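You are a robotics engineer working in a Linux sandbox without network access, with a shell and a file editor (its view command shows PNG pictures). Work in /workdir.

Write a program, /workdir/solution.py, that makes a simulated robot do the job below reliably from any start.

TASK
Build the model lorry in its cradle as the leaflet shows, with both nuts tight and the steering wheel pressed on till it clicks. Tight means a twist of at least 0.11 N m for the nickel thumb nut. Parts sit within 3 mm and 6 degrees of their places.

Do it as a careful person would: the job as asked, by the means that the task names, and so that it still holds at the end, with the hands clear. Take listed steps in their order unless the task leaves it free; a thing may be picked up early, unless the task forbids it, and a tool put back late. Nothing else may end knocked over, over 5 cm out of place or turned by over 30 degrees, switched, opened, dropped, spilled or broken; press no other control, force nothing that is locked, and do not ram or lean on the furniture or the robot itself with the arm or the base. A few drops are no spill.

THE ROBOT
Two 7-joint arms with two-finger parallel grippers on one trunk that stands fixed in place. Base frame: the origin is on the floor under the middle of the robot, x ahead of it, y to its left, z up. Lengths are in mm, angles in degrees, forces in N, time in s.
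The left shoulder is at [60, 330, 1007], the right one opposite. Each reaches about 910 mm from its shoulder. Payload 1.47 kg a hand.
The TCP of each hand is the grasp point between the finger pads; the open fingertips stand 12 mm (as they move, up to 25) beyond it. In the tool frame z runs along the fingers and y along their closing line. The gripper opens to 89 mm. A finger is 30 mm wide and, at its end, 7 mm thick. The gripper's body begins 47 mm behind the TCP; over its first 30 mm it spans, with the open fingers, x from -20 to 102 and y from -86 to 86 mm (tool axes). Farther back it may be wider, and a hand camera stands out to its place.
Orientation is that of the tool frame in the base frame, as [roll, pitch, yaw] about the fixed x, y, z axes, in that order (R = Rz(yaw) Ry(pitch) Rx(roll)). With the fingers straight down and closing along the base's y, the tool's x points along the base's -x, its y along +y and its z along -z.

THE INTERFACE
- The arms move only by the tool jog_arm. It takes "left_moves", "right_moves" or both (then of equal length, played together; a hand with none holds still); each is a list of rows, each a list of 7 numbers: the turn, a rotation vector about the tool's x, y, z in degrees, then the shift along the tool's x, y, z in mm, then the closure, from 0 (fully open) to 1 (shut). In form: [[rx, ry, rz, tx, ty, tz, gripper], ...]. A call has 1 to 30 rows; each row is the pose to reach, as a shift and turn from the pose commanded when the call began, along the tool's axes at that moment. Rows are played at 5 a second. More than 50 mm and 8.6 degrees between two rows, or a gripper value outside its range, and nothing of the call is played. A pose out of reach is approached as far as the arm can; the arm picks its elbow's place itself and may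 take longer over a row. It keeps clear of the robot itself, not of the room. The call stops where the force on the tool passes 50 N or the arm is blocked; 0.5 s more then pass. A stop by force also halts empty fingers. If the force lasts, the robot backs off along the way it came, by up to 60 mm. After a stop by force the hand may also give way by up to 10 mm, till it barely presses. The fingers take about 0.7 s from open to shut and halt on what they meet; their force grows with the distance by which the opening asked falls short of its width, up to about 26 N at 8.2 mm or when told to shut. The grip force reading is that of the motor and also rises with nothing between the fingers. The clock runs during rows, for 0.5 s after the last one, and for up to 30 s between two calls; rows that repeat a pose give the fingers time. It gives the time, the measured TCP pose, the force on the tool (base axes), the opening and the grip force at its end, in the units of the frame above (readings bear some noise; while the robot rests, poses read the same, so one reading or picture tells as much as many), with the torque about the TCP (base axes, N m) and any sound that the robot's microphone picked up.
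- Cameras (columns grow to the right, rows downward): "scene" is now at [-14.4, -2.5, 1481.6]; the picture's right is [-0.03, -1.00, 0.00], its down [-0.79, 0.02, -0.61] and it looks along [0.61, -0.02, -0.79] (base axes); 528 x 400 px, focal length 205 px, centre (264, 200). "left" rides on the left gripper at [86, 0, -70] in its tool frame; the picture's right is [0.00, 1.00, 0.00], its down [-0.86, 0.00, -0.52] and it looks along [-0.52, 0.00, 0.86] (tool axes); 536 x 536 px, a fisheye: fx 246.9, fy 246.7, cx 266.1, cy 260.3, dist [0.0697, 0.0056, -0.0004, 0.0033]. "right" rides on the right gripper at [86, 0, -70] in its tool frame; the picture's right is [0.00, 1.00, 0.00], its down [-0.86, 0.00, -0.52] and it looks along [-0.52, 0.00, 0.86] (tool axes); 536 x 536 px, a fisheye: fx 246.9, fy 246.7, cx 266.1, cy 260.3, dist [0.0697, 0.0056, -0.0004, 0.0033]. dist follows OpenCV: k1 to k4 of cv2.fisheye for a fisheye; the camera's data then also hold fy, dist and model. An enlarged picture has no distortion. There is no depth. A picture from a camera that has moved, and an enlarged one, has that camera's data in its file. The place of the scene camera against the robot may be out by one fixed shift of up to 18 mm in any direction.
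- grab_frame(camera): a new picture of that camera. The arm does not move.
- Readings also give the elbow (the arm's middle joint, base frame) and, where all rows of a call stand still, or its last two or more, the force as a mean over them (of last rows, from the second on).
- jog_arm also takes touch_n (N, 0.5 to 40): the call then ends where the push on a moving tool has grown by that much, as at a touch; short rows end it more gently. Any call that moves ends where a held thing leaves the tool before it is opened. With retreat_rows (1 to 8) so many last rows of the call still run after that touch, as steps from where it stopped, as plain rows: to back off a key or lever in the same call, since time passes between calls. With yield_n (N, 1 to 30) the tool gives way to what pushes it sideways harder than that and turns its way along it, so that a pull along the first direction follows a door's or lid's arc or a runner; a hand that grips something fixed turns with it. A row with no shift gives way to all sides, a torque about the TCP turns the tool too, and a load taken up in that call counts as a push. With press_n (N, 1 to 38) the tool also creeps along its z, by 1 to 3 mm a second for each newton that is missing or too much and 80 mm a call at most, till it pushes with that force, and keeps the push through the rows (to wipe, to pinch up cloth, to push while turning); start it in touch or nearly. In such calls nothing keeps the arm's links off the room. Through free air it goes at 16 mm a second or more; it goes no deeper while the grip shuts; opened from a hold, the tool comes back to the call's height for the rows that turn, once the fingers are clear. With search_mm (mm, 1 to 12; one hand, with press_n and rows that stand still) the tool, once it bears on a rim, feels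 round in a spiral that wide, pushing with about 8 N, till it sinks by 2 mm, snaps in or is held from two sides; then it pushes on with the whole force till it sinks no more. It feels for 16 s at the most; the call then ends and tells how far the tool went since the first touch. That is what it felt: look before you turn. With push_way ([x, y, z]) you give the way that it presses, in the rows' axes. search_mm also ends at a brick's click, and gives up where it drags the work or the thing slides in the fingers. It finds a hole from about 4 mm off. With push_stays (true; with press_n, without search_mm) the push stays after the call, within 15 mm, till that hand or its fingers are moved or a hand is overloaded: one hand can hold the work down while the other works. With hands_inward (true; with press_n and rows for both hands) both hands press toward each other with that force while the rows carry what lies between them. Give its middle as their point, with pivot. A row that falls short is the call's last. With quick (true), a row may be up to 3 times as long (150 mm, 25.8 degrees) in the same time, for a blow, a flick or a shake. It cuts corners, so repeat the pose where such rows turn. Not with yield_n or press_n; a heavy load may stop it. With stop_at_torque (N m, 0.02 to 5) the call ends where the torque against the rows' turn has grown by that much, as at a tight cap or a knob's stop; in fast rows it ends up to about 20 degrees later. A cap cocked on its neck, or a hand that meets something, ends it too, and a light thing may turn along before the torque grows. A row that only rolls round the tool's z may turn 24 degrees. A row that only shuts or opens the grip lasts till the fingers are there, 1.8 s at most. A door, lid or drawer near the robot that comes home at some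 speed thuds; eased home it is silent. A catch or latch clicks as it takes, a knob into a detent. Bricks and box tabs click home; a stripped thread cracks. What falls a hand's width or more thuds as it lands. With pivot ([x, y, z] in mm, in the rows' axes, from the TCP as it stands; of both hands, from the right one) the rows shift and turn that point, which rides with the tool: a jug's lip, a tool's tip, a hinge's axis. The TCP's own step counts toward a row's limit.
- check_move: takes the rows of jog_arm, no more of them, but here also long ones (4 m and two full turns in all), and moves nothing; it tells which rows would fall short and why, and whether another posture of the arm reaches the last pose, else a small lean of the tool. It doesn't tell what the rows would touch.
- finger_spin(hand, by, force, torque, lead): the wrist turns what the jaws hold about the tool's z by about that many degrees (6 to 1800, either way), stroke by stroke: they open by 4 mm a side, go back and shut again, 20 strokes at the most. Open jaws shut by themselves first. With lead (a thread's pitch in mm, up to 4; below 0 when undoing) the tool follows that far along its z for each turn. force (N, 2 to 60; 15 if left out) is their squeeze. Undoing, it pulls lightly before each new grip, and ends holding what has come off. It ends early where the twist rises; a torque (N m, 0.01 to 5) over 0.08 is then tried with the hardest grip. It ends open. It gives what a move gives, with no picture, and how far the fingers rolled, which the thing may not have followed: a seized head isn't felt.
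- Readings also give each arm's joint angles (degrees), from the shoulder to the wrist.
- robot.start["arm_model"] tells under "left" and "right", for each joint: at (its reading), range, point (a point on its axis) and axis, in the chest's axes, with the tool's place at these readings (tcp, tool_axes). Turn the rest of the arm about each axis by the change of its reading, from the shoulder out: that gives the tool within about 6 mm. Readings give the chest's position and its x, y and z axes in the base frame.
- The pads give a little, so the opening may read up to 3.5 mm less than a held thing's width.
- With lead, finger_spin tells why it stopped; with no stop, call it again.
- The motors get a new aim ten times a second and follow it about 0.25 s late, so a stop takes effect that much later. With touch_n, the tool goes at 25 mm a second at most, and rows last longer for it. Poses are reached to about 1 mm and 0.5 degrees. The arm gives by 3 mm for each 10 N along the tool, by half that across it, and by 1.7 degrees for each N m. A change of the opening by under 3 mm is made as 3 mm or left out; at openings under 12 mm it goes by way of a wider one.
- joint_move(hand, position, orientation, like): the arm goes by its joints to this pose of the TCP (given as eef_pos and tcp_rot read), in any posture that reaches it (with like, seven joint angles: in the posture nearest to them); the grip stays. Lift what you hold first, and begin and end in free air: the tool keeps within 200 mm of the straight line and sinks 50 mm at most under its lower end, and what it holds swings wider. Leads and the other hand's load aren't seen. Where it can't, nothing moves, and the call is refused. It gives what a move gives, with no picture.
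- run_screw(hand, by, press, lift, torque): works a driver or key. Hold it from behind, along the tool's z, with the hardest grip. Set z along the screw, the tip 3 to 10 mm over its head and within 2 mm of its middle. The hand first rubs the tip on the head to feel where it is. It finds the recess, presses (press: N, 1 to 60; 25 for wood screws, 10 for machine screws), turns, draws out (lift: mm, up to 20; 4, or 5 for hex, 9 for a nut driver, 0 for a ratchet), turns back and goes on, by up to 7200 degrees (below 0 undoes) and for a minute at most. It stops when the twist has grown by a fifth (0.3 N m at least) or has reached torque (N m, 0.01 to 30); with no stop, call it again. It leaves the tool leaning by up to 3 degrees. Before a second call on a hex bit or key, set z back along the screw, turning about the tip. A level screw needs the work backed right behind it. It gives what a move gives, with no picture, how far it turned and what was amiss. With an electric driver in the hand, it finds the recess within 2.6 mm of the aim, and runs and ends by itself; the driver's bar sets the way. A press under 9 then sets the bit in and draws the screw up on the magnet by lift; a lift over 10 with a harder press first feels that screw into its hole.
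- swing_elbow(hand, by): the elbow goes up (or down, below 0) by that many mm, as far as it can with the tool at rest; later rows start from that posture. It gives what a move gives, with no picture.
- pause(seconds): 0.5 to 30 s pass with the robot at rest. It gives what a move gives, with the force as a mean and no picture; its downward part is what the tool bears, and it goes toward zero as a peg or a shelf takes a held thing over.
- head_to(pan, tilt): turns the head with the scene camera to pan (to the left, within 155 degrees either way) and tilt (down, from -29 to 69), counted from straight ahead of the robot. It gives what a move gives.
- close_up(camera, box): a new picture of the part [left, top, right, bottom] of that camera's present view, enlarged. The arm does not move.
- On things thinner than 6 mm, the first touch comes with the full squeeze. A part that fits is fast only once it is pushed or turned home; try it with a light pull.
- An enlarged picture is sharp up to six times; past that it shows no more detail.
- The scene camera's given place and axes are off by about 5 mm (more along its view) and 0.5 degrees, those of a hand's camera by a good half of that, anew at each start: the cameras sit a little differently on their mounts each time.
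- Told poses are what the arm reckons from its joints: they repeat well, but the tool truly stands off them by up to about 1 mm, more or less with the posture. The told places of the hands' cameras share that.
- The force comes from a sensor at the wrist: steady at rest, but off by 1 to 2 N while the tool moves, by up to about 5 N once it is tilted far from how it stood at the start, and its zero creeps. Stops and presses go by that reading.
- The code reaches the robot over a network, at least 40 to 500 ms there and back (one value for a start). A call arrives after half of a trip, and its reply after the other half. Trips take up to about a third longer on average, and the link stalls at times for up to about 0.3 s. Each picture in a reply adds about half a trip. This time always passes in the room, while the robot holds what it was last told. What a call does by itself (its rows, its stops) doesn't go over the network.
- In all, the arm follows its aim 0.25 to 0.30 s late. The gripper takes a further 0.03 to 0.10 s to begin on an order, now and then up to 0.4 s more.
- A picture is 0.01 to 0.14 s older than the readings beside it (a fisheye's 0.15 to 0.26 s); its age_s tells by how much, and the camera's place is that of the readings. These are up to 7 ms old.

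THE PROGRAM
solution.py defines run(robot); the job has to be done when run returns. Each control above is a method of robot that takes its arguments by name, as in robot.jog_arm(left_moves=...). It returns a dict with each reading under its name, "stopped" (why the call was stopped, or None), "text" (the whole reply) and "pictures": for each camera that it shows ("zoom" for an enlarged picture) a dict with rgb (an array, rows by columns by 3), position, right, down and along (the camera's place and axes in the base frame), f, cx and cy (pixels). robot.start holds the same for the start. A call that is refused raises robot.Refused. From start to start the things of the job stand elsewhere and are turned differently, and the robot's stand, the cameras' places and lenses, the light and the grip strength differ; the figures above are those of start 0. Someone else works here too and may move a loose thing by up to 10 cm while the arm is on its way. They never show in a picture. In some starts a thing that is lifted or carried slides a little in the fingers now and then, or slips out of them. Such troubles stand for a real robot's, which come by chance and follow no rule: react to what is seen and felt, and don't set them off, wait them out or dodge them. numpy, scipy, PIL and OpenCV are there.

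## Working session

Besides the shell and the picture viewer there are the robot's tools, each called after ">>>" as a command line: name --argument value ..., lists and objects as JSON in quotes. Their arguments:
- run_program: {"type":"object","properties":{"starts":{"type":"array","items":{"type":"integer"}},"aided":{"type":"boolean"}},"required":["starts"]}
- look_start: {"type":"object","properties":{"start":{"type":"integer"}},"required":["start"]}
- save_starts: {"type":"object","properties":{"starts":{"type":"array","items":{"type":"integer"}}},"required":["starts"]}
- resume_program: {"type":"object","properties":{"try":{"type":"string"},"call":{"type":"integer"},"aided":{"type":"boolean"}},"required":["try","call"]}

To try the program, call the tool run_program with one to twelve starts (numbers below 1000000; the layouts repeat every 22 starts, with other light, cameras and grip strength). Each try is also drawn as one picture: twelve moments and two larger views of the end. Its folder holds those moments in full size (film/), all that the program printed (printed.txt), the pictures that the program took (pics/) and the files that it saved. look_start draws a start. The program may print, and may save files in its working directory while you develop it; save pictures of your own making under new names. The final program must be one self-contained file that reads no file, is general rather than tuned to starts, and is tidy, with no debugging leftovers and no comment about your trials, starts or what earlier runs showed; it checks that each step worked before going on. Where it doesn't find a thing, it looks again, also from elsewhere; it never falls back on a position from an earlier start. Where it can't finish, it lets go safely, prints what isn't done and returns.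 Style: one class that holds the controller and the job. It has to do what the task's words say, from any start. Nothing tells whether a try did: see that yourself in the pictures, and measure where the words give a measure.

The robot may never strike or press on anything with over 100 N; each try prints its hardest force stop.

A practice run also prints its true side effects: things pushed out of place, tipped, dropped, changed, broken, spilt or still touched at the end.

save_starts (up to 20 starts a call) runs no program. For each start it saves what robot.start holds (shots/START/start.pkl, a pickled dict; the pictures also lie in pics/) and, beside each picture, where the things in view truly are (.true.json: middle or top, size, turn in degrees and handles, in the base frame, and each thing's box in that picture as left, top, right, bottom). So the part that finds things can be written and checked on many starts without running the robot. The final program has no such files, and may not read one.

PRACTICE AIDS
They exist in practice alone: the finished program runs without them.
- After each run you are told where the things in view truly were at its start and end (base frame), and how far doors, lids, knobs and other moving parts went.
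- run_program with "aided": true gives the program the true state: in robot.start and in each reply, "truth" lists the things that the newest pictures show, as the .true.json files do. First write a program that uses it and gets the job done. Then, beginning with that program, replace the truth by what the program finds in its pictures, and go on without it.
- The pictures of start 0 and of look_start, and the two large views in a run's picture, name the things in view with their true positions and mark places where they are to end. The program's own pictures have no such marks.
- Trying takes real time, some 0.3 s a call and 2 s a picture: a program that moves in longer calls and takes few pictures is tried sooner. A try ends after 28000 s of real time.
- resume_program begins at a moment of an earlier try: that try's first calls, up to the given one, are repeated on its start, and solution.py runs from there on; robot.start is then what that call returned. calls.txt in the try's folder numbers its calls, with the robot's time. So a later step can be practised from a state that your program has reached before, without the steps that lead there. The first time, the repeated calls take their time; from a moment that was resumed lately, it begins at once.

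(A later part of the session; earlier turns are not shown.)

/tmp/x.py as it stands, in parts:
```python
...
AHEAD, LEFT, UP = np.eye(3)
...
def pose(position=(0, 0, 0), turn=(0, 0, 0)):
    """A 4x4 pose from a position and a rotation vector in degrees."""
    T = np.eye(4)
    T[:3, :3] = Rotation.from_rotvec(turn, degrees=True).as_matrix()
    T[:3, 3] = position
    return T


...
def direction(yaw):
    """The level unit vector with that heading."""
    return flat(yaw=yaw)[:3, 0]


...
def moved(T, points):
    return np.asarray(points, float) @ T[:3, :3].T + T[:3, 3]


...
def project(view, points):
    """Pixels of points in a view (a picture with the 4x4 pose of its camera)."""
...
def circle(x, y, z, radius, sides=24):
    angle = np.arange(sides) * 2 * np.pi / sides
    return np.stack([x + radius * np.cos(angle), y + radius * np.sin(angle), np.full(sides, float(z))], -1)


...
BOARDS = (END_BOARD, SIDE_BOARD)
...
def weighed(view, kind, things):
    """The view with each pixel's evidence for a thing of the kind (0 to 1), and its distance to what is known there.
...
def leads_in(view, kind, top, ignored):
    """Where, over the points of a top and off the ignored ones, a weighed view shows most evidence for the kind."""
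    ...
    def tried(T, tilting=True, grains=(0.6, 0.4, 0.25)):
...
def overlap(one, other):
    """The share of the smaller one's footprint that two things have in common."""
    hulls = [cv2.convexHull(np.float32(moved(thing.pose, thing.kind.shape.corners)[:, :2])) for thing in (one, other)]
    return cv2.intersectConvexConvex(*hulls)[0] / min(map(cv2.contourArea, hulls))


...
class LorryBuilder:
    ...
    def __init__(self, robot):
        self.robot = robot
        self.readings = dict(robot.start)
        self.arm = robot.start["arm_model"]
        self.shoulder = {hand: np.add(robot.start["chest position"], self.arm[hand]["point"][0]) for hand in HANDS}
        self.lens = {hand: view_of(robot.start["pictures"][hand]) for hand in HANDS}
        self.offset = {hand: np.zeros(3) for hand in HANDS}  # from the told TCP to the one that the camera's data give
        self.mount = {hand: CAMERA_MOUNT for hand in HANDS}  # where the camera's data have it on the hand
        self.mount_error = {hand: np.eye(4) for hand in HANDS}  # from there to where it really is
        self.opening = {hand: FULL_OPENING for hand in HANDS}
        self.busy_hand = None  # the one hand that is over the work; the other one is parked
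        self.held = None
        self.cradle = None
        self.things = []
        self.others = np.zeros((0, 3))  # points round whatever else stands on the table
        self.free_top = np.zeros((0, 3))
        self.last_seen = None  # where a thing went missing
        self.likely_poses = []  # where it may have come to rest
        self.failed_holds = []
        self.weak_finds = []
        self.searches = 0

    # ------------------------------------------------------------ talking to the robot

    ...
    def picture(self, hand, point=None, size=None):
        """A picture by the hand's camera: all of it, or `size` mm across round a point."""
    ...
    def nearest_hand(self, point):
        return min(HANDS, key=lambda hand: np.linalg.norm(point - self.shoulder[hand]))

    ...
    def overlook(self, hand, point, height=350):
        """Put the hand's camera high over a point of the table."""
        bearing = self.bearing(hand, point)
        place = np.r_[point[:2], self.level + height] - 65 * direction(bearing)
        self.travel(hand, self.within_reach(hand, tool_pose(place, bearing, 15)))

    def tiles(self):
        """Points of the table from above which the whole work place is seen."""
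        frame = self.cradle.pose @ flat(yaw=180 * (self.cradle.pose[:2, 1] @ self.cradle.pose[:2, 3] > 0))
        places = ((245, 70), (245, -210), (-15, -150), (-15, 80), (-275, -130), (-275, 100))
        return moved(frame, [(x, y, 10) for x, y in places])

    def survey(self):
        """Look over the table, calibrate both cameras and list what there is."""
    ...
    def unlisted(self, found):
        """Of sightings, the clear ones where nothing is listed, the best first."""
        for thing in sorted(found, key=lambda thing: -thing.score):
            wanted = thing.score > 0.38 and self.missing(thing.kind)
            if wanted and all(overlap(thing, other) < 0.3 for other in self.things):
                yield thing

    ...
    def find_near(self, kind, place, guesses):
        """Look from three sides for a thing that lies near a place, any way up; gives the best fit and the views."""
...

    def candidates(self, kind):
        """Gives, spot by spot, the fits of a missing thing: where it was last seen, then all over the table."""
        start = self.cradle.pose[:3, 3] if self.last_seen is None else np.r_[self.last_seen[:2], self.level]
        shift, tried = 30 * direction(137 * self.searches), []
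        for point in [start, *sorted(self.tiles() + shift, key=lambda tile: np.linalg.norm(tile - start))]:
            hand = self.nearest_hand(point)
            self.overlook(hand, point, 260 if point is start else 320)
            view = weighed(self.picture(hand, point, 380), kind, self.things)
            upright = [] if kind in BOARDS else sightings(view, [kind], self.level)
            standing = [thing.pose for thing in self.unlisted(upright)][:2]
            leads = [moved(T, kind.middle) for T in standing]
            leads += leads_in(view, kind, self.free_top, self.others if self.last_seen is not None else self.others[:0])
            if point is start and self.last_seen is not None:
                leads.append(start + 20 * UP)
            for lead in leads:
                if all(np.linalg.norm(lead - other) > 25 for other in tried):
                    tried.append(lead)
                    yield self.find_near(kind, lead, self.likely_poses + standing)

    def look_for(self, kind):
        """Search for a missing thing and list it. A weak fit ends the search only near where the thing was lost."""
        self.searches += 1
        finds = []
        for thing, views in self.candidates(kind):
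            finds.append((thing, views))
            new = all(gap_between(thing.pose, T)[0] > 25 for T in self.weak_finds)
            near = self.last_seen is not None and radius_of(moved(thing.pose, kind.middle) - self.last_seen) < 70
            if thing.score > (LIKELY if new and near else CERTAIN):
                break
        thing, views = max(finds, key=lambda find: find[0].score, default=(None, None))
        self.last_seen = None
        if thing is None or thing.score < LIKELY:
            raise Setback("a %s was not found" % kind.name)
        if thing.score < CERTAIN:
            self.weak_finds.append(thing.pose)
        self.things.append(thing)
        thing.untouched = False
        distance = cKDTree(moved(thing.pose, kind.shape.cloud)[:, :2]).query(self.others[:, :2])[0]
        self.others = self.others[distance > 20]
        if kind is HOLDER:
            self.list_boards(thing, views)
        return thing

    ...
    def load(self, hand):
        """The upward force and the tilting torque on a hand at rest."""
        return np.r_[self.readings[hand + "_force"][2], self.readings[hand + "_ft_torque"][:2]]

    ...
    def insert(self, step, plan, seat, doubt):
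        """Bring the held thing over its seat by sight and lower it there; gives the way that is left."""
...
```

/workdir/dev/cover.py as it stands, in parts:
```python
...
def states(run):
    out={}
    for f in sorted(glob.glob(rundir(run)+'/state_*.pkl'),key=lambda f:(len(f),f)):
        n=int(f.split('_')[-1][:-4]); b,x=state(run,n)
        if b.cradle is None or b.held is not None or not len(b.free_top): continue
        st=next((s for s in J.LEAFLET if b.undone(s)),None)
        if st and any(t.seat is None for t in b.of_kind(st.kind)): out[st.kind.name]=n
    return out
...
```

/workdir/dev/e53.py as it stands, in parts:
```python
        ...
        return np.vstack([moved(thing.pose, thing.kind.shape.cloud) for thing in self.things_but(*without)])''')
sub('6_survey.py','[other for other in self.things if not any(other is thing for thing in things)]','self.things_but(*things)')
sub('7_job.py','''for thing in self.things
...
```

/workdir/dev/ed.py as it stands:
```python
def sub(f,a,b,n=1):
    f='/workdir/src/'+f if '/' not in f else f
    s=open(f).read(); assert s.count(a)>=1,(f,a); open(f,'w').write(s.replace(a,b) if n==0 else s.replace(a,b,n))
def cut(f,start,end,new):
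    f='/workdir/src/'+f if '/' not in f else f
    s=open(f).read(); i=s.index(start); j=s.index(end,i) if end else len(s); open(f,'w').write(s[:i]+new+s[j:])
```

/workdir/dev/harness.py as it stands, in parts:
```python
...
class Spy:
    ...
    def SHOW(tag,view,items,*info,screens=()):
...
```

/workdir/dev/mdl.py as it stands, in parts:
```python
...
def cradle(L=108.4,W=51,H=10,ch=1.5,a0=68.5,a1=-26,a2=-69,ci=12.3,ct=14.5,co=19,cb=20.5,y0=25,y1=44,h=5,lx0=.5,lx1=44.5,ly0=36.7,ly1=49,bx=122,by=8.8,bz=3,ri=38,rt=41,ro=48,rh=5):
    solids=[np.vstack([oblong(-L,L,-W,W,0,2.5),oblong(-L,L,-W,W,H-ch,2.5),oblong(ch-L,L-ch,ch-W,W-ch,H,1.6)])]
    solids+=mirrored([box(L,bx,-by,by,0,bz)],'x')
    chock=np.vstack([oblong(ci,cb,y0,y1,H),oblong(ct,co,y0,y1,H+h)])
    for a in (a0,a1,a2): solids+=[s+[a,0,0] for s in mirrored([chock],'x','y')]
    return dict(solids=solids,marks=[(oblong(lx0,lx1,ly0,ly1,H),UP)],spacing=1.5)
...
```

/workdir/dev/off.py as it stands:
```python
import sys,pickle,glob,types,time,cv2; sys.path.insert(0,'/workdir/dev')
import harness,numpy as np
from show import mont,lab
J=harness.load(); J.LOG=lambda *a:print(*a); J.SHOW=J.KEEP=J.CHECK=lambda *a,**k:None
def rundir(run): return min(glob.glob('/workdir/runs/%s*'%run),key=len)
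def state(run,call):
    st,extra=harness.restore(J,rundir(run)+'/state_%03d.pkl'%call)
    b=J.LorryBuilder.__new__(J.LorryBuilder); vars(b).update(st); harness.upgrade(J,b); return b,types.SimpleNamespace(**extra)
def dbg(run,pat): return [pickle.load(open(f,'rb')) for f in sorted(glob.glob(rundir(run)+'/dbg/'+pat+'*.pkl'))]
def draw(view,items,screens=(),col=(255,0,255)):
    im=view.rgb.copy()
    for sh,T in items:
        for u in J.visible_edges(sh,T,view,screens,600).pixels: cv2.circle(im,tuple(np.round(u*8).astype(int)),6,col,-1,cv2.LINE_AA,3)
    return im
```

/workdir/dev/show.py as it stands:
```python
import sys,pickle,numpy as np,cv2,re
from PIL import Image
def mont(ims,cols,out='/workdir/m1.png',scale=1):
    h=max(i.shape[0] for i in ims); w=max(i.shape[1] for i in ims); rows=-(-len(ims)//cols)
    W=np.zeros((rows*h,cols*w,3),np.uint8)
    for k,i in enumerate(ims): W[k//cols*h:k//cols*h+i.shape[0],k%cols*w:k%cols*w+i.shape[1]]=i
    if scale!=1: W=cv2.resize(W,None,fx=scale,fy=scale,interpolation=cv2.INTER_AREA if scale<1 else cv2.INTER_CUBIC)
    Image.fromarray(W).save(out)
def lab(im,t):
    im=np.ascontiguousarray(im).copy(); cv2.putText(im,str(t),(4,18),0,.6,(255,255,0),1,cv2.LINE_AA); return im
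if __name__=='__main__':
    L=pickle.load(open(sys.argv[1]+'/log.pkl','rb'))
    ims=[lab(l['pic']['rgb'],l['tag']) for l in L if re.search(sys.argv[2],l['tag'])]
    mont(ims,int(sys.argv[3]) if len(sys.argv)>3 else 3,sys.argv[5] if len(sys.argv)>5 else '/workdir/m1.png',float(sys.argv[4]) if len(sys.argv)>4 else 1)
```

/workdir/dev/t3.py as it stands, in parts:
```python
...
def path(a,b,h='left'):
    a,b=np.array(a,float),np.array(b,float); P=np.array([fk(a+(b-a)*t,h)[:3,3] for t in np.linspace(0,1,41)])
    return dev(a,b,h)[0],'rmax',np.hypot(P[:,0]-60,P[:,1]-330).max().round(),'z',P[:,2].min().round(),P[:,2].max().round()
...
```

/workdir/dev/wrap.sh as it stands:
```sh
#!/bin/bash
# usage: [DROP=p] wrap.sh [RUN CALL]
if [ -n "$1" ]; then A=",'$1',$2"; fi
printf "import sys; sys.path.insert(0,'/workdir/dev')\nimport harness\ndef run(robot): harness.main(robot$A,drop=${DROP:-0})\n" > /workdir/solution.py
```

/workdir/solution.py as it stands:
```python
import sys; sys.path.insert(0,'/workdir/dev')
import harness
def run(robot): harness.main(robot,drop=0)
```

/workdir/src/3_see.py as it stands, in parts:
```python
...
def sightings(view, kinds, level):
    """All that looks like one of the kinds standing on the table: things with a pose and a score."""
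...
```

```bash
cd /workdir && for s in 212 214; do echo == $s; python3 dev/ev.py 063_start$s | grep " plan \| drag\|SETB\|down [2-9]\|down 1[0-9]" | awk '{k=$2" "$3" "$4; if(k!=l || $0~/None/)print; l=k}' | cut -c1-150; done
```

```text
== 212
62 plan wheel set (right, c3.4 w4, tip, [0, 0, 12.22], [6.71, -0, -0], [0.09, -0, 0], goal 0 room 20.0) (+2)
121 plan chassis (right, c3.9 w44, tip, [16, 0, 16], [93.03, 0, 0], [90.06, -0, 0], goal 0 room 20.0) 
161 down 3.4
177 plan load bed (right, c6.2 w58, tip, [0, 0, 5], [-77.01, 0, 0], [-89.89, -0, 0], goal 0 room 20.0) 
196 plan nut (right, c8.7 w19, tip, [8.03, -0, 4.46], [-0.02, -10, 0], [-89.78, -10, 0], goal 0 room 20.0) (+1)
328 plan end board (right, c3.0 w1, tip, [0, 0, 21], [-68.91, -0, -0], [0.34, -0, 0], goal 0 room 14.1) (+1)
395 down 4.9
431 down 5.1
464 down 5.6
469 plan side board (right, c2.0 w1, tip, [-0, 0, 9], [-68.91, -0, -0], [-89.24, -0, 0], goal 0 room 12.1) (+1)
514 down 2.7
578 down 2.6
583 plan side board (right, c1.9 w1, tip, [-0, 0, 8], [-68.91, -0, -0], [-89.5, -0, 0], goal 0 room 13.1) 
624 down 2.2
697 down 2.3
702 plan seat (right, c4.0 w32, tip, [10, -0, 5.17], [54.18, 0, 0], [-89.8, -0, 0], goal 0 room 15.4) 
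742 plan bonnet (right, c2.1 w32, tip, [-0, -0, 15.7], [-27.24, 0, 0], [-89.56, -0, 0], goal 0 room 10.5) 
762 plan radiator (right, c10.1 w36, tip, [-11.31, 0, 13.5], [-85.35, 20, 0], [-89.74, 20, 0], goal 0 room 2.5) 
784 plan steering wheel (right, c7.7 w19, tip, [4, -0, 1.1], [-75.01, -0, -0], [90.33, -0, 0], goal 0 room 20.0) 
816 plan cab (right, c1.8 w48, tip, [0, 0, 51], [7.28, -0, 0], [90.2, -0, 0], goal 0 room 20.0) 
836 plan roof (right, c5.5 w44, tip, [-0, 8, 4.15], [48.69, -0, -0], [0.01, -0, 0], goal 0 room 7.1) 
== 214
70 plan wheel set (right, c2.3 w4, tip, [0, 0, 12.22], [42.36, -0, -0], [44.76, -0, 0], goal 0 room 20.0) (+2)
145 plan chassis (left, c3.5 w44, tip, [16, -0, 16], [-47, -0, -0], [-45.19, -0, 0], goal 0 room 16.1) 
165 plan load bed (right, c6.8 w58, tip, [0, 0, 5], [-37.99, 0, -0], [134.43, -0, 0], goal 0 room 20.0) 
186 plan nut (right, c5.1 w19, tip, [0, 0, 7], [119.98, 0, 0], [74.54, 0, 0], goal 1 room 20.0) (+1)
191 plan nut (left, c4.5 w19, tip, [0, 0, 7], [14.89, -0, -0], [74.54, 0, 0], goal 0 room 20.0) 
250 plan nut (right, c5.4 w19, tip, [0, 0, 7], [-60.02, -0, -0], [61.1, -0, 0], goal 0 room 20.0) 
317 plan end board (left, c10.7 w1, tip, [-1.21, -0, 23.91], [-17.25, 30, 0], [45.01, 30, 0], goal 1 room 9.5) (+1)
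362 plan side board (right, c8.7 w1, tip, [-7.4, 0, 22.62], [-17.25, 20, 0], [-44.95, 20, 0], goal 1 room 12.0) (+1)
409 plan seat (right, c4.5 w32, tip, [10, 0, 5.17], [-59.17, -0, -0], [134.75, -0, 0], goal 0 room 4.9) 
429 plan bonnet (left, c2.7 w32, tip, [-0, -0, 15.7], [-11.52, -0, 0], [-45.47, -0, 0], goal 0 room 8.4) 
450 plan radiator (left, c4.1 w36, tip, [12, -0, 5.9], [-122.08, 0, 0], [-45.91, -0, 0], goal 0 room 20.0) 
470 plan steering wheel (left, c8.8 w19, tip, [-4, 0, 2.1], [-119.99, 0, 0], [-46.02, -0, 0], goal 0 room 6.7) 
673 plan cab (left, c2.0 w48, tip, [0, 0, 51], [61.93, -0, 0], [-45.89, -0, 0], goal 0 room 20.0) 
698 plan roof (left, c4.5 w44, tip, [-0, -0, 4.15], [1.38, 0, 0], [43.98, -0, 0], goal 0 room 20.0) 
701 SETBACK the roof is not where it was
717 plan roof (left, c4.4 w44, tip, [-0, -0, 5.15], [-2.59, -0, -0], [-136.22, -0.27, 0.26], goal 0 room 20.0) 
```

```bash
cd /workdir && awk '/^(3[5-9][0-9]|4[0-6][0-9]) /{on=1} /^(39[7-9]) /{on=0; exit} on' runs/063_start212/log.txt | cut -c1-175 | sed 's/  */ /g' | head -90; python3 dev/ev.py 063_start214 470 675 | cut -c1-150
```

```text
351 644/726 jog_a r 2 [432.5, -455.5, 873.4] [-179.9, 0.1, 0.3] w 12.9 F [0.2, -0.2, -0.5] [-9, -7, -9, 141, -2, 46, -18] 
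352 645/728 jog_a r 6 [412.8, -511.3, 872.5] [-179.9, 0.1, 0.3] w 12.9 F [0.0, 0.0, -0.7] [-13, -6, -14, 140, -2, 46, -26] 
 lorry 0.6 [-0.03 0.01 0.24] [ 0.01 -0.03 0.06]
 placed end board [0.73 0.73 0.73 0.73]
 sits [ 0.44 -0.26 -0.22] [-0.25 0.13 0.22] aside 0.5 rise -0.2
 sits [ 0.44 -0.26 -0.22] [-0.25 0.13 0.22] aside 0.5 rise -0.2
plan end board ('right', 'c2.7 w1', 'tip', array([ 0., 0., 21.]), array([-68.91, -0. , -0. ]), array([ 0.29, -0. , 0. ]), 'goal 0 room 14.1')
354 647/730 jog_a r 2 [412.9, -511.3, 872.6] [-179.9, 0.1, 0.3] w 12.9 F [0.4, 0.0, -0.8] [-13, -6, -14, 140, -2, 46, -26] 
355 648/734 jog_a r 14 [490.0, -536.2, 814.8] [-179.9, 0.1, -68.7] w 12.9 F [0.0, 0.0, -0.7] [-10, 15, -15, 126, 6, 39, 38] 
 refit end board [0.45 0.8 0.8 ] [-1.5 0.42 -0.04] -0.0
plan end board ('right', 'c2.4 w1', 'tip', array([ 0., 0., 21.]), array([-68.91, -0. , 0. ]), array([ 0.29, -0. , 0. ]), 'goal 0 room 14.1')
357 650/736 jog_a r 2 [489.9, -536.2, 814.8] [-179.9, 0.1, -68.7] w 12.9 F [-0.1, -0.1, -0.7] [-10, 15, -15, 126, 6, 39, 38] 
358 651/738 jog_a r 6 [550.7, -533.4, 804.6] [-179.9, 0.1, -68.7] w 18.8 F [0.3, -0.7, -0.7] [-10, 25, -14, 114, 9, 43, 40] 
359 651/739 jog_a r 2 {'touch_n': 3} [551.2, -533.6, 796.2] [-179.9, 0.1, -68.7] w 18.8 F [0.2, -0.3, -0.9] [-10, 26, -13, 114, 9, 42, 40] 
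360 652/741 jog_a r 4 {'touch_n': 3} [551.8, -533.1, 788.7] [-179.9, 0.1, -68.7] w 18.8 F [0.3, -0.1, -0.6] [-10, 27, -13, 114, 9, 41, 40] 
361 652/742 jog_a r 2 [551.7, -533.1, 788.8] [-179.9, 0.1, -68.7] w 2.0 F [0.4, 0.0, -0.6] [-10, 27, -13, 114, 9, 41, 40] 
grasp [ 0.16 0.53 -0.63] [-0.1 0.1 0.21] 2.0
362 653/744 jog_a r 2 [551.6, -533.5, 813.0] [-179.9, 0.1, -68.7] w 2.0 F [0.2, -0.2, -1.0] [-10, 24, -14, 113, 8, 44, 40] 
363 655/747 jog_a r 14 [387.1, -351.6, 868.3] [-179.9, 0.2, 0.3] w 2.0 F [0.1, -0.6, -0.9] [1, -19, -5, 154, -2, 46, -2] 
 truth in hand [-0.51 0.76 36.27] tilt 0
 kept 0.57
 hand end board [0.57] [-0.04 0.12 -0. ] [-0. 0.01 0. ]
 lorry 0.6 [ 0.2 -0.07 0.74] [ 0.01 -0.01 -0.15]
error [45.73 0.45] [-0.12 -0.22 -0.09]
365 657/749 jog_a r 2 [387.4, -351.9, 871.8] [-179.9, 0.1, 0.3] w 2.0 F [0.6, 0.0, -0.8] [1, -20, -5, 153, -2, 46, -2] 
366 660/751 jog_a r 6 [431.6, -350.5, 861.6] [-179.9, 0.1, 0.3] w 2.0 F [0.5, -0.3, -0.9] [2, -9, -5, 146, -1, 43, -3] 
 truth in hand [-0.67 0.65 36.72] tilt 0
 kept 0.56
 hand end board [0.56] [-0.02 0.07 0.01] [ 0. 0. -0.]
 lorry 0.56 [-0.05 0.07 -0.54] [ 0.02 -0.06 0.05]
error [ 1.23 -0.49] [-0.12 -0.21 -0.05]
368 662/753 jog_a r 2 [432.6, -351.1, 858.1] [-179.9, 0.2, 0.3] w 2.0 F [0.6, -0.1, -0.3] [2, -8, -5, 146, -1, 43, -3] 
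hover [0.23 0.11] [-0.1 -0.19 -0.11]
369 666/757 jog_a r 20 {'touch_n': 2} [433.2, -350.9, 844.9] [-179.9, 0.2, 0.3] w 2.0 F [0.2, 0.0, -0.5] [2, -7, -5, 146, -1, 40, -3] stopped in row 17 (right hand): the force
370 667/758 jog_a r 3 [433.4, -350.9, 844.9] [-179.9, 0.1, 0.3] w 2.0 F [0.0, -0.3, 1.8] [2, -7, -5, 146, -1, 40, -3] 
step 5.0 2.1 [ 0. -0.1]
371 668/760 jog_a r 3 [433.5, -350.9, 844.8] [-179.9, 0.1, 0.3] w 2.0 F [-1.1, 0.0, 4.5] [2, -6, -5, 146, -1, 40, -3] 
step 4.9 4.8 [-0.04 -0.04]
372 669/761 jog_a r 2 [433.6, -350.8, 845.5] [-179.9, 0.2, 0.3] w 2.0 F [-0.3, -0.2, -0.6] [2, -7, -5, 146, -1, 40, -3] 
side (1, 0) 4.9
373 670/763 jog_a r 7 {'touch_n': 2} [433.5, -350.6, 844.8] [-179.9, 0.2, 0.3] w 2.0 F [0.5, -0.1, -0.4] [2, -6, -5, 146, -1, 40, -3] stopped in row 4 (right hand): the force 
374 672/764 jog_a r 3 [433.6, -350.6, 844.7] [-179.9, 0.1, 0.3] w 2.0 F [-0.3, 0.0, 1.9] [2, -6, -5, 146, -1, 40, -3] 
step 4.8 2.2 [-0.04 -0.05]
375 673/766 jog_a r 3 [433.7, -350.6, 844.7] [-179.9, 0.1, 0.3] w 2.0 F [-1.3, 0.0, 4.2] [2, -6, -5, 146, -1, 40, -3] 
step 4.8 4.5 [-0.04 -0.01]
376 674/767 jog_a r 2 [432.7, -350.2, 845.3] [-179.9, 0.2, 0.3] w 2.0 F [0.2, -0.4, -0.5] [2, -7, -5, 146, -1, 40, -3] 
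side (0, 1) 4.8
377 675/768 jog_a r 7 {'touch_n': 2} [433.4, -349.6, 845.0] [-179.9, 0.2, 0.3] w 2.0 F [0.3, -0.3, -0.6] [2, -6, -5, 146, -1, 40, -3] stopped in row 3 (right hand): the force 
378 677/770 jog_a r 3 [433.1, -349.1, 845.0] [-179.9, 0.0, 0.3] w 2.0 F [1.7, -0.2, 1.7] [2, -7, -5, 147, -1, 40, -3] 
step 5.1 2.0 [-0.07 -0.05]
379 678/771 jog_a r 3 [433.1, -349.4, 844.9] [-179.9, 0.1, 0.3] w 2.0 F [0.1, -0.5, 4.4] [2, -7, -5, 147, -1, 40, -3] 
step 5.0 4.7 [-0.09 0.01]
380 679/772 jog_a r 2 [432.5, -351.5, 845.4] [-179.8, 0.2, 0.3] w 2.0 F [0.3, 0.4, -0.9] [2, -7, -5, 146, -1, 40, -3] 
side (0, -1) 5.0
381 680/774 jog_a r 7 {'touch_n': 2} [433.1, -351.7, 844.9] [-179.9, 0.1, 0.3] w 2.0 F [0.5, 0.0, -0.5] [2, -7, -5, 146, -1, 40, -3] stopped in row 4 (right hand): the force o
382 682/775 jog_a r 3 [433.2, -351.6, 844.8] [-179.9, 0.1, 0.3] w 2.0 F [0.1, 0.0, 1.7] [2, -7, -5, 146, -1, 40, -3] 
step 4.9 2.0 [-0.03 -0.07]
383 683/777 jog_a r 3 [433.3, -351.6, 844.8] [-179.9, 0.1, 0.3] w 2.0 F [-1.0, 0.1, 4.2] [2, -6, -5, 146, -1, 40, -3] 
step 4.9 4.5 [-0.04 -0.02]
384 684/778 jog_a r 2 [433.5, -349.8, 845.4] [-179.9, 0.2, 0.3] w 2.0 F [0.1, -0.6, -1.6] [2, -7, -5, 146, -1, 40, -3] 
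side (1, 1) 4.9
385 686/779 jog_a r 7 {'touch_n': 2} [433.9, -350.0, 844.8] [-179.9, 0.2, 0.3] w 2.0 F [-0.2, -0.7, -0.9] [2, -6, -5, 146, -1, 40, -3] stopped in row 3 (right hand): the force
386 687/781 jog_a r 3 [433.9, -350.2, 844.7] [-179.9, 0.1, 0.3] w 2.0 F [-0.4, -1.2, 1.4] [2, -6, -5, 146, -1, 40, -3] 
step 4.8 1.7 [ 0.02 -0.06]
387 688/782 jog_a r 3 [434.0, -350.4, 844.6] [-179.9, 0.1, 0.3] w 2.0 F [-1.3, -1.1, 3.8] [2, -6, -5, 146, -1, 40, -3] 
step 4.7 4.1 [ 0. -0.02]
388 689/784 jog_a r 2 [432.1, -350.6, 845.5] [-179.9, 0.1, 0.3] w 2.0 F [1.6, 0.1, -1.8] [2, -7, -5, 147, -1, 40, -3] 
side (-1, 0) 4.7
389 691/785 jog_a r 7 {'touch_n': 2} [432.4, -350.3, 844.7] [-179.9, 0.1, 0.3] w 2.0 F [0.1, 0.0, -0.9] [2, -7, -5, 147, -1, 40, -3] stopped in row 3 (right hand): the force o
390 692/786 jog_a r 3 [432.6, -350.3, 844.7] [-179.9, 0.1, 0.3] w 2.0 F [0.3, 0.2, 1.7] [2, -7, -5, 147, -1, 40, -3] 
step 4.8 2.0 [-0.06 -0.07]
391 693/788 jog_a r 3 [432.7, -350.3, 844.6] [-179.9, 0.1, 0.3] w 2.0 F [-0.8, 0.4, 3.8] [2, -7, -5, 147, -1, 40, -3] 
step 4.7 4.1 [-0.08 -0.01]
392 694/789 jog_a r 2 [433.8, -351.9, 845.5] [-179.8, 0.3, 0.3] w 2.0 F [-0.8, 0.5, -1.3] [2, -6, -5, 146, -1, 40, -3] 
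side (1, -1) 4.7
393 696/790 jog_a r 7 {'touch_n': 2} [434.0, -351.6, 844.9] [-179.9, 0.2, 0.3] w 2.0 F [-0.1, 0.5, -1.1] [2, -6, -5, 146, -1, 40, -3] stopped in row 4 (right hand): the force 
394 697/792 jog_a r 3 [434.1, -351.5, 844.9] [-179.9, 0.1, 0.3] w 2.0 F [-0.5, 0.2, 1.5] [2, -6, -5, 146, -1, 40, -3] 
step 5.0 1.8 [-0.02 -0.05]
395 698/793 jog_a r 3 [434.1, -351.5, 844.8] [-179.9, 0.1, 0.3] w 2.0 F [-1.6, 0.3, 3.8] [2, -6, -5, 146, -1, 40, -3] 
step 4.9 4.1 [-0.04 -0.03]
down 4.9 [ 1.27 -0.51 5.19]
396 700/794 jog_a r 2 [433.6, -351.4, 863.8] [-179.9, 0.2, 0.3] w 2.0 F [0.1, -0.2, -1.2] [2, -9, -5, 145, -1, 44, -3] 
470 placed radiator [0.73 0.73 0.71 0.63]
470 sits [-0.16 -0.33 -0.24] [0 -0.52 -0.06] aside 0.6 rise -0.2
470 sits [-0.16 -0.33 -0.24] [0 -0.52 -0.06] aside 0.6 rise -0.2
470 plan steering wheel (left, c8.8 w19, tip, [-4, 0, 2.1], [-119.99, 0, 0], [-46.02, -0, 0], goal 0 room 6.7) 
473 refit steering wheel [0.76 0.76 0.76] [-2.12 1 0.06] 0.0
473 plan steering wheel (left, c8.6 w19, tip, [-4, 0, 2.1], [-119.99, 0, 0], [-46.02, -0, 0], goal 0 room 6.5) 
479 grasp [-0.8 -0.16 -0.33]
481 kept 0.71
485 kept 0.72
490 down -0.2
492 placed steering wheel [0.79 0.79 0.79 0.36]
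492 sits [-0.46 -0.1 -0.26] [-0.08 0.17 0.01] aside 0.4 rise -0.2
492 sits [-0.46 -0.1 -0.26] [-0.08 0.17 0.01] aside 0.4 rise -0.2
499 touch [-0.43 -0.24 2.43]
500 press 16 [1.47 -1.14 1.73]
501 press 24 snap [1.37 -1.24 0.73]
506 search cab [[810.66, 172.22, 748.03], [768.67, 211.53, 748.26], [657.84, 18.36, 828.47]]
515 locate cab 0.1 [800.9 203.98 781.14] 180.0
524 locate cab 0.08 [746.46 258.48 766.77] 92.25
533 locate cab 0.15 [633.91 47.69 804.25] 90.0
536 search cab [[655.56, 15.32, 821.81], [478.52, -96.54, 749.15], [430.98, -49.85, 749.27]]
547 locate cab 0.05 [426.89 -152.57 780.56] 0.0
556 locate cab 0.04 [413.7 -116.42 779.69] 90.0
561 search cab [[744.73, 319.8, 749.35], [863.08, 252.7, 748.9], [688.14, 383.86, 748.97]]
570 locate cab 0.08 [699.91 352.56 755.6] 90.0
579 locate cab 0.06 [811.16 225.18 801.24] 97.14
588 locate cab 0.17 [680.91 351.41 760.75] 89.94
593 search cab [[498.74, -138.48, 748.79]]
602 locate cab 0.05 [425.46 -188.18 759.2] 2.5
608 search cab [[1021.4, -12.82, 748.35], [894.0, 180.13, 748.93], [926.23, 94.42, 749.15]]
619 locate cab 0.09 [991.42 -30.69 783.82] 170.89
631 locate cab 0.07 [862.85 251.11 766.87] 100.45
640 locate cab 0.08 [938.72 90.57 790] 19.5
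643 search cab [[325.43, 56.42, 748.92], [264.37, 109.07, 749.02]]
652 locate cab 0.06 [339.22 -22.65 763.24] 90.0
661 locate cab 0.1 [175.58 87.45 786.38] 138.37
664 search cab [[539.38, 433.43, 755.34], [732.62, 323.12, 748.54], [721.89, 398.96, 748.88], [676.27, 359.32, 749.12]]
673 locate cab 0.85 [539.52 434.87 755.34] 0.0
673 sits [253.73 -203.33 -38.65] [0 0 -72.18] aside 325.2 rise -38.6
```

```bash
cd /workdir && grep "^found\|cradle" runs/063_start214/log.txt | cut -c1-80 | head -30; cat > /tmp/t.py <<'E'
import sys; sys.path.insert(0,'/workdir/dev')
from off import *
views,T=pickle.load(open('/workdir/runs/063_start214/survey.pkl','rb'))
ims=[]
for h,v in views[1::2]:
    im=v.rgb.copy(); u=J.project(v,[np.array([541,434,769.])])[0]
    cv2.circle(im,tuple(u.astype(int)),20,(255,0,255),1); ims.append(cv2.resize(im,(400,400)))
    print(h,u.round(),v.rgb.shape,[(round(t.score,2),t.pose[:2,3].round()) for t in J.sightings(v,[J.CAB],740)])
cv2.imwrite('/workdir/m1.png',np.vstack([np.hstack(ims[:3]),np.hstack(ims[3:])])[...,::-1])
E
python3 /tmp/t.py; grep -n "def sightings" -A48 src/3_see.py | cut -d- -f2-
```

```text
cradle [591.33  88.97 737.99] 134.63131724775596 0.3199006564475762
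cradle again [591.51  88.63 745.37] 135.49250203888334 0.476800226383574
found chassis [562.49 -43.11 739.8 ] 133.0 0.95
found load bed [ 710.12 -196.91  739.8 ] 142.0 0.85
found bonnet [665.97 184.5  739.8 ] 168.5 0.85
found roof [412.98 230.15 739.8 ] 91.4 0.83
found seat [441.67 130.68 739.8 ] -59.2 0.83
found nut [502.35 -61.99 739.8 ] -0.1 0.79
found steering wheel [503.85 229.54 739.8 ] 0.0 0.71
found wheel set [566.52 289.9  739.8 ] 1.0 0.71
found wheel set [341.36 120.08 739.8 ] 75.8 0.69
found nut [ 590.24 -196.26  739.8 ] -0.0 0.69
found wheel set [340.9  265.77 739.8 ] 132.4 0.66
found board holder [811.97 -49.46 739.8 ] 162.7 0.61
found radiator [413.84  18.07 739.8 ] 57.9 0.61
right [-385.  456.] (536, 536, 3) []
right [-552.  332.] (536, 536, 3) []
left [-98. 183.] (536, 536, 3) []
left [237. 333.] (536, 536, 3) [(np.float64(0.38), array([542., 437.]))]
left [ 38. 555.] (536, 536, 3) []
left [-114.  564.] (536, 536, 3) []
191:def sightings(view, kinds, level):
    """All that looks like one of the kinds standing on the table: things with a pose and a score."""
    tints, bare = tints_of(view)
    scale = view.fx / (view.pose[2, 3] - level)
    small = cv2.resize(cv2.medianBlur(np.uint8(~bare), 5), None, fx=0.25, fy=0.25, interpolation=cv2.INTER_NEAREST)
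    bulky = cv2.resize(cv2.morphologyEx(small, cv2.MORPH_OPEN, disc(150 * scale / 4)), bare.shape[::-1])
    found = []
    for kind in kinds:
        colour = coloured(tints, kind.colour)
        if kind is NUT:
            colour = colour * (tints[..., 2] > 0.22)  # a nut's top shines; the steering wheel's may glint grey
        evidence = np.float32(0.5 * colour + 0.5 * ~bare)
        for x, y, _ in patches(view, colour * (1 - bulky), kind, level):
            found += standing_near(view, evidence, kind, x, y, level)
    return found


def righted(kind, T):
    """Of the poses that leave a thing as it is, the most upright; a round thing's axis of pinching is put level."""
    poses = T @ kind.alike
    if kind.spin is not None:
        poses = combined(poses, turns(kind.spin, np.arange(-7, 8), kind.middle[2]))
    return poses[np.argmax(poses[:, 2, 2] + 0.01 * abs(poses[:, 2, 0]) * (kind.spin is UP))]


def distance_between(kind, one, other):
    """How far a thing's corners move, on average, from one pose to the other or its like."""
    corners = np.c_[kind.shape.corners, np.ones(len(kind.shape.corners))].T
    return np.linalg.norm((one - other @ kind.alike) @ corners, axis=1).mean(1).min()


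def sits(kind, T, goal):
    """Whether a thing at T is on a goal: not beside it, not turned, and nowhere too high."""
    error = min(inverse(goal) @ T @ kind.alike, key=lambda offset: np.linalg.norm(turn_of(offset)))
    shifts = moved(error, kind.shape.corners) - kind.shape.corners
    LOG('   sits', error[:3, 3], turn_of(error), 'aside %.1f rise %.1f' % (np.linalg.norm(shifts[:, :2].mean(0)), shifts[:, 2].max()))
    return radius_of(shifts.mean(0)) < 2.2 and np.linalg.norm(turn_of(error)) < 9 and shifts[:, 2].max() < 1.8


def leads_in(view, kind, top, ignored):
    """Where, over the points of a top and off the ignored ones, a weighed view shows most evidence for the kind."""
    level, leads = top[0, 2], []
    scale = view.fx / (view.pose[2, 3] - level)

    def pixels_of(points):
        return project(view, points[moved(inverse(view.pose), points)[:, 2] > 80]).astype(np.int32)

    wanted = cv2.fillConvexPoly(np.zeros_like(view.evidence), cv2.convexHull(pixels_of(top)), 1)
    wanted = cv2.dilate(wanted, np.ones((int(90 * scale),) * 2))
```

View /workdir/m1.png

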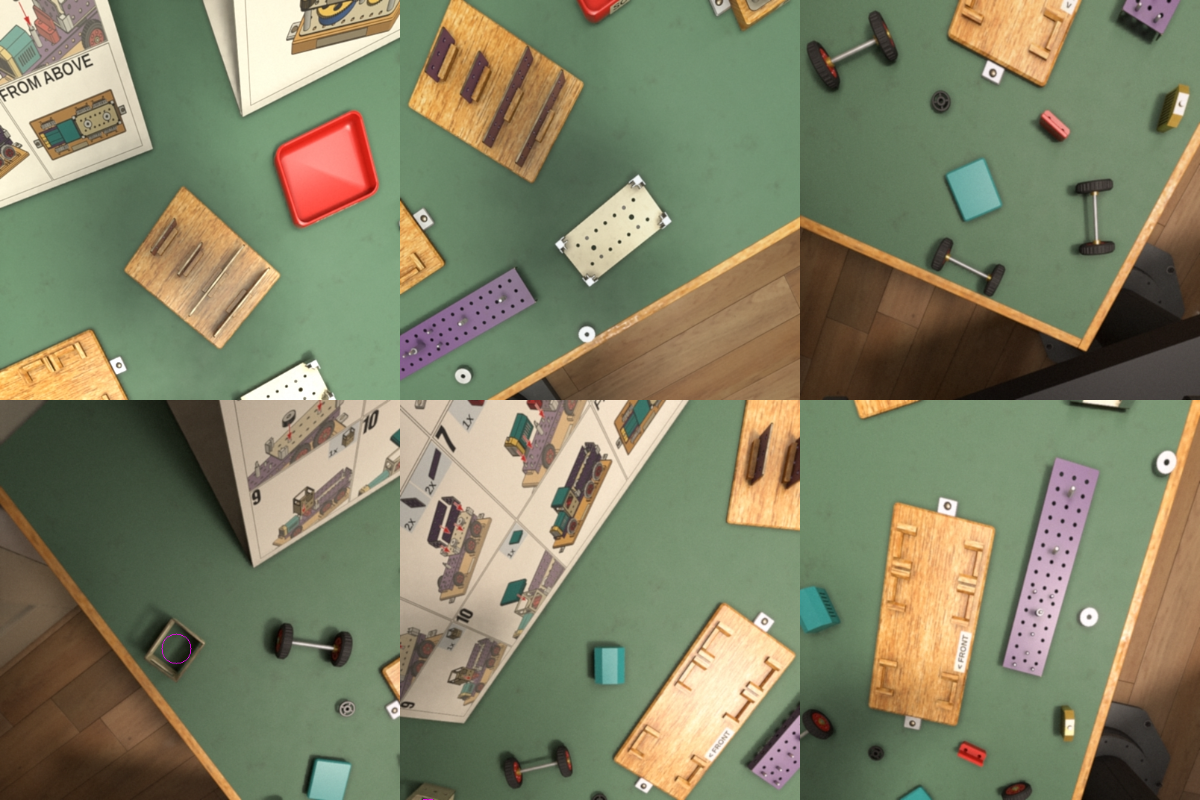

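```bash
cd /workdir && cat > /tmp/t.py <<'E'
import sys; sys.path.insert(0,'/workdir/dev')
from off import *
import glob
from multiprocessing import Pool
def one(d):
    try:
        views,T=pickle.load(open(d+'/survey.pkl','rb'))
        f=sorted(glob.glob(d+'/state_*.pkl'),key=lambda s:int(s.split('_')[-1][:-4]))
        for x in f:
            b,e=state(d.split('/')[-1],int(x.split('_')[-1][:-4]))
            if len(b.things)>5: break
    except Exception as ex: return d,repr(ex)
    false=[]
    for h,v in views[1::2]:
        for t in J.sightings(v,J.LOOSE,b.level):
            if t.score>0.27 and all(J.overlap(t,o)<0.3 for o in b.things): false.append((t.kind.name,round(t.score,2),t.pose[:2,3].round().tolist()))
    low=[(t.kind.name,round(t.score,2)) for t in b.things if t.score<0.5 and t.kind not in J.BOARDS and t.kind is not J.CRADLE]
    return d[-12:],len(b.things),'LOW',low,'FALSE',false
J.LOG=lambda *a:None
with Pool(2) as p:
    for r in p.imap(one,sorted(glob.glob('/workdir/runs/06[23]_*'))): print(*r)
E
python3 /tmp/t.py 2>&1 | sed 's/np.float64//g' | cut -c1-260
```

```text
062_start116 19 LOW [] FALSE [('load bed', (0.3), [872.0, 155.0]), ('load bed', (0.29), [864.0, -382.0]), ('load bed', (0.28), [838.0, -408.0]), ('load bed', (0.31), [904.0, -184.0]), ('nut', (0.34), [642.0, -489.0])]
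062_start200 19 LOW [] FALSE [('load bed', (0.28), [723.0, -179.0]), ('load bed', (0.29), [693.0, -201.0]), ('load bed', (0.32), [666.0, -683.0]), ('load bed', (0.33), [662.0, -540.0]), ('seat', (0.29), [503.0, -683.0]), ('seat', (0.31), [503.0, -677.0])]
062_start201 19 LOW [] FALSE [('nut', (0.31), [710.0, -205.0]), ('load bed', (0.29), [756.0, -217.0]), ('load bed', (0.29), [734.0, -245.0]), ('load bed', (0.31), [765.0, -733.0]), ('load bed', (0.29), [739.0, -759.0]), ('load bed', (0.36), [795.0, -579.0]), (
062_start202 18 LOW [] FALSE [('load bed', (0.29), [663.0, -731.0]), ('load bed', (0.28), [637.0, -757.0])]
062_start203 19 LOW [('radiator', (0.46))] FALSE [('nut', (0.34), [640.0, -150.0]), ('load bed', (0.29), [655.0, -197.0]), ('load bed', (0.3), [660.0, -537.0]), ('load bed', (0.29), [636.0, -510.0]), ('load bed', (0.29), [664.0, -733.0]), ('load bed', (0.29), 
062_start204 19 LOW [] FALSE [('load bed', (0.29), [898.0, 183.0]), ('load bed', (0.32), [873.0, 156.0]), ('steering wheel', (0.32), [492.0, -300.0]), ('load bed', (0.3), [866.0, -381.0]), ('load bed', (0.29), [840.0, -408.0]), ('load bed', (0.33), [906.0, -18
062_start205 19 LOW [] FALSE [('load bed', (0.32), [723.0, 345.0]), ('load bed', (0.29), [720.0, 382.0]), ('radiator', (0.28), [414.0, 380.0]), ('load bed', (0.28), [704.0, 397.0]), ('load bed', (0.29), [1025.0, 140.0]), ('load bed', (0.31), [1056.0, 20.0])]
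062_start206 19 LOW [] FALSE [('load bed', (0.27), [733.0, -203.0]), ('load bed', (0.3), [714.0, -331.0]), ('load bed', (0.3), [688.0, -358.0]), ('nut', (0.33), [494.0, -432.0]), ('load bed', (0.3), [751.0, 160.0]), ('load bed', (0.38), [724.0, 135.0])]
062_start207 19 LOW [] FALSE [('load bed', (0.32), [700.0, -249.0]), ('steering wheel', (0.43), [353.0, -579.0]), ('steering wheel', (0.32), [246.0, -149.0]), ('load bed', (0.33), [652.0, -586.0]), ('load bed', (0.3), [632.0, -555.0]), ('load bed', (0.33), [66
062_start208 19 LOW [] FALSE [('load bed', (0.28), [703.0, -118.0]), ('load bed', (0.29), [760.0, -469.0]), ('load bed', (0.32), [664.0, -683.0]), ('load bed', (0.28), [638.0, -709.0]), ('load bed', (0.37), [662.0, -430.0]), ('load bed', (0.32), [685.0, -459.0
062_start209 19 LOW [] FALSE [('load bed', (0.35), [762.0, -231.0]), ('load bed', (0.29), [801.0, -570.0]), ('load bed', (0.34), [764.0, -783.0]), ('load bed', (0.29), [738.0, -809.0]), ('load bed', (0.34), [777.0, -569.0]), ('load bed', (0.32), [751.0, -542.0
062_start210 19 LOW [('cab', (0.48))] FALSE [('load bed', (0.28), [680.0, 247.0]), ('load bed', (0.32), [1056.0, -122.0]), ('load bed', (0.32), [1057.0, -157.0]), ('load bed', (0.28), [980.0, 69.0]), ('load bed', (0.3), [957.0, 44.0]), ('load bed', (0.32), [92
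063_start204 19 LOW [] FALSE [('load bed', (0.32), [872.0, 157.0]), ('load bed', (0.28), [898.0, 183.0]), ('load bed', (0.29), [865.0, -382.0]), ('load bed', (0.29), [839.0, -408.0]), ('load bed', (0.31), [905.0, -184.0]), ('nut', (0.34), [644.0, -489.0]), ('s
063_start211 19 LOW [] FALSE [('nut', (0.27), [615.0, -530.0]), ('load bed', (0.34), [665.0, -732.0]), ('load bed', (0.3), [639.0, -758.0]), ('load bed', (0.28), [703.0, -507.0]), ('load bed', (0.33), [660.0, -508.0]), ('load bed', (0.3), [633.0, -482.0]), ('s
063_start212 19 LOW [] FALSE [('load bed', (0.3), [691.0, -166.0]), ('load bed', (0.27), [713.0, -508.0]), ('load bed', (0.32), [665.0, -732.0]), ('load bed', (0.28), [639.0, -758.0]), ('load bed', (0.37), [665.0, -478.0]), ('load bed', (0.34), [689.0, -506.0]
063_start213 19 LOW [] FALSE [('board holder', (0.28), [539.0, 378.0]), ('load bed', (0.33), [665.0, 132.0]), ('load bed', (0.29), [688.0, 161.0]), ('load bed', (0.29), [664.0, -382.0]), ('load bed', (0.28), [638.0, -408.0]), ('load bed', (0.29), [723.0, -201.
063_start214 18 LOW [] FALSE [('load bed', (0.3), [1018.0, -18.0]), ('load bed', (0.31), [1023.0, -50.0]), ('radiator', (0.3), [939.0, -284.0]), ('load bed', (0.28), [689.0, 346.0]), ('radiator', (0.27), [384.0, 352.0]), ('cab', (0.38), [542.0, 437.0])]
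063_start215 19 LOW [('wheel set', (0.45))] FALSE [('load bed', (0.28), [655.0, 239.0]), ('load bed', (0.28), [659.0, 202.0]), ('load bed', (0.27), [1021.0, -193.0]), ('load bed', (0.28), [1021.0, -156.0]), ('load bed', (0.29), [939.0, 12.0])]
063_start216 19 LOW [] FALSE [('load bed', (0.28), [661.0, -146.0]), ('load bed', (0.3), [636.0, -173.0]), ('load bed', (0.34), [677.0, -511.0]), ('load bed', (0.27), [650.0, -486.0]), ('load bed', (0.31), [666.0, -684.0]), ('load bed', (0.3), [640.0, -710.0])
063_start217 19 LOW [] FALSE [('load bed', (0.29), [910.0, 196.0]), ('load bed', (0.34), [1022.0, -12.0]), ('load bed', (0.27), [1022.0, -49.0]), ('load bed', (0.37), [851.0, 167.0]), ('load bed', (0.36), [888.0, 170.0]), ('nut', (0.34), [937.0, -240.0]), ('lo
063_start218 19 LOW [] FALSE [('load bed', (0.34), [760.0, 57.0]), ('load bed', (0.3), [738.0, -407.0]), ('nut', (0.33), [543.0, -488.0])]
063_start219 19 LOW [] FALSE [('load bed', (0.33), [1017.0, -18.0]), ('load bed', (0.31), [1021.0, -51.0]), ('load bed', (0.33), [905.0, 131.0]), ('load bed', (0.31), [909.0, 175.0]), ('load bed', (0.33), [905.0, 131.0]), ('load bed', (0.29), [868.0, 129.0]), 
063_start220 19 LOW [] FALSE [('load bed', (0.28), [653.0, 183.0]), ('load bed', (0.28), [651.0, 220.0]), ('nut', (0.29), [740.0, 79.0]), ('load bed', (0.28), [974.0, 36.0]), ('load bed', (0.31), [922.0, -21.0]), ('seat', (0.3), [903.0, -276.0]), ('seat', (0.2
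063_start221 19 LOW [] FALSE [('load bed', (0.32), [1018.0, -17.0]), ('load bed', (0.31), [1023.0, -50.0]), ('seat', (0.34), [908.0, -135.0]), ('load bed', (0.31), [693.0, 300.0]), ('load bed', (0.29), [690.0, 337.0]), ('radiator', (0.28), [377.0, 344.0])]
```

```bash
cd /workdir/dev && grep -n "def leads_in" -A28 ../src/3_see.py | cut -d- -f2- | tail -20; cat > /tmp/e.py <<'E'
import sys; sys.path.insert(0,'/workdir/dev')
from ed import *
cut('6_survey.py','''    def candidates(self, kind):''','''    def look_for(self, kind):''','''    def leads(self, kind):
        """Gives places where a missing thing may be, each with the poses in which it seems to stand there.

        First come those round where it was last seen, then the clear ones all over the table, then the rest.
        """
        lost = self.last_seen is not None
        start = np.r_[self.last_seen[:2], self.level] if lost else self.cradle.pose[:3, 3]
        shift, faint = 30 * direction(137 * self.searches), []
        for point in [start, *sorted(self.tiles() + shift, key=lambda tile: np.linalg.norm(tile - start))]:
            hand = self.nearest_hand(point)
            self.overlook(hand, point, 260 if point is start else 320)
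            view = weighed(self.picture(hand, point, 380), kind, self.things)
            upright = [] if kind in BOARDS else sightings(view, [kind], self.level)
            standing = [thing.pose for thing in self.unlisted(upright)][:2]
            places = [moved(T, kind.middle) for T in standing]
            patches = leads_in(view, kind, self.free_top, self.others if lost else self.others[:0])
            SHOW('search ' + kind.name, view, [(kind.shape, T) for T in standing], places + patches)
            if point is start and lost:
                places += [*patches, start + 20 * UP]
            else:
                faint += enumerate(patches)
            yield from ((place, standing) for place in places)
        yield from ((place, []) for _, place in sorted(faint, key=lambda ranked: ranked[0]))

''')
sub('6_survey.py','''        finds = []
        for thing, views in self.candidates(kind):
            finds.append((thing, views))
''','''        finds, tried = [], []
        for place, standing in self.leads(kind):
            if any(np.linalg.norm(place - other) < 25 for other in tried):
                continue
            thing, views = self.find_near(kind, place, self.likely_poses + standing)
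            tried.append(place)
            finds.append((thing, views))
''')
sub('6_survey.py','patches = leads_in','blots = leads_in'); sub('6_survey.py','places + patches','places + blots'); sub('6_survey.py','[*patches, start','[*blots, start'); sub('6_survey.py','enumerate(patches)','enumerate(blots)')
E
python3 /tmp/e.py; cd ..; python3 dev/build.py /tmp/x.py; grep -n "^def leads\|^def patches" /tmp/x.py
```

```text
    wanted = cv2.dilate(wanted, np.ones((int(90 * scale),) * 2))
    for pixel in pixels_of(ignored).tolist():
        cv2.circle(wanted, pixel, int(12 * scale), 0, -1)
    solid = cv2.blur(wanted * (view.evidence > 0.75), (5, 5)) ** 4
    for _ in range(3):
        amount = cv2.filter2D(solid, -1, np.float32(disc(kind.size * scale)), borderType=cv2.BORDER_CONSTANT)
        _, most, _, pixel = cv2.minMaxLoc(amount)
        if most < 12 * scale ** 2:
            break
        patch = solid * cv2.circle(np.zeros_like(solid), pixel, int((kind.size / 2 + 8) * scale), 1, -1)
        row, column = np.rint(center_of_mass(patch)).astype(int)
        ray = rays_of(view, (column, row))[0]
        leads.append(view.pose[:3, 3] + ray * (min(view.depth[row, column], (level - view.pose[2, 3]) / ray[2]) - 10))
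        solid -= patch
    return leads


def volume_of(views, screens, ticks, level):
    """For each cell of a lattice, how much weighed views speak for the thing being there (up to 1) or against it."""
    cells = np.stack(np.meshgrid(*ticks, indexing="ij"), -1)
2370 lines
755:def patches(view, colour, kind, level):
819:def leads_in(view, kind, top, ignored):
```

```bash
cd /workdir && DROP=0.2 dev/wrap.sh && cat solution.py
```

```text
import sys; sys.path.insert(0,'/workdir/dev')
import harness
def run(robot): harness.main(robot,drop=0.2)
```

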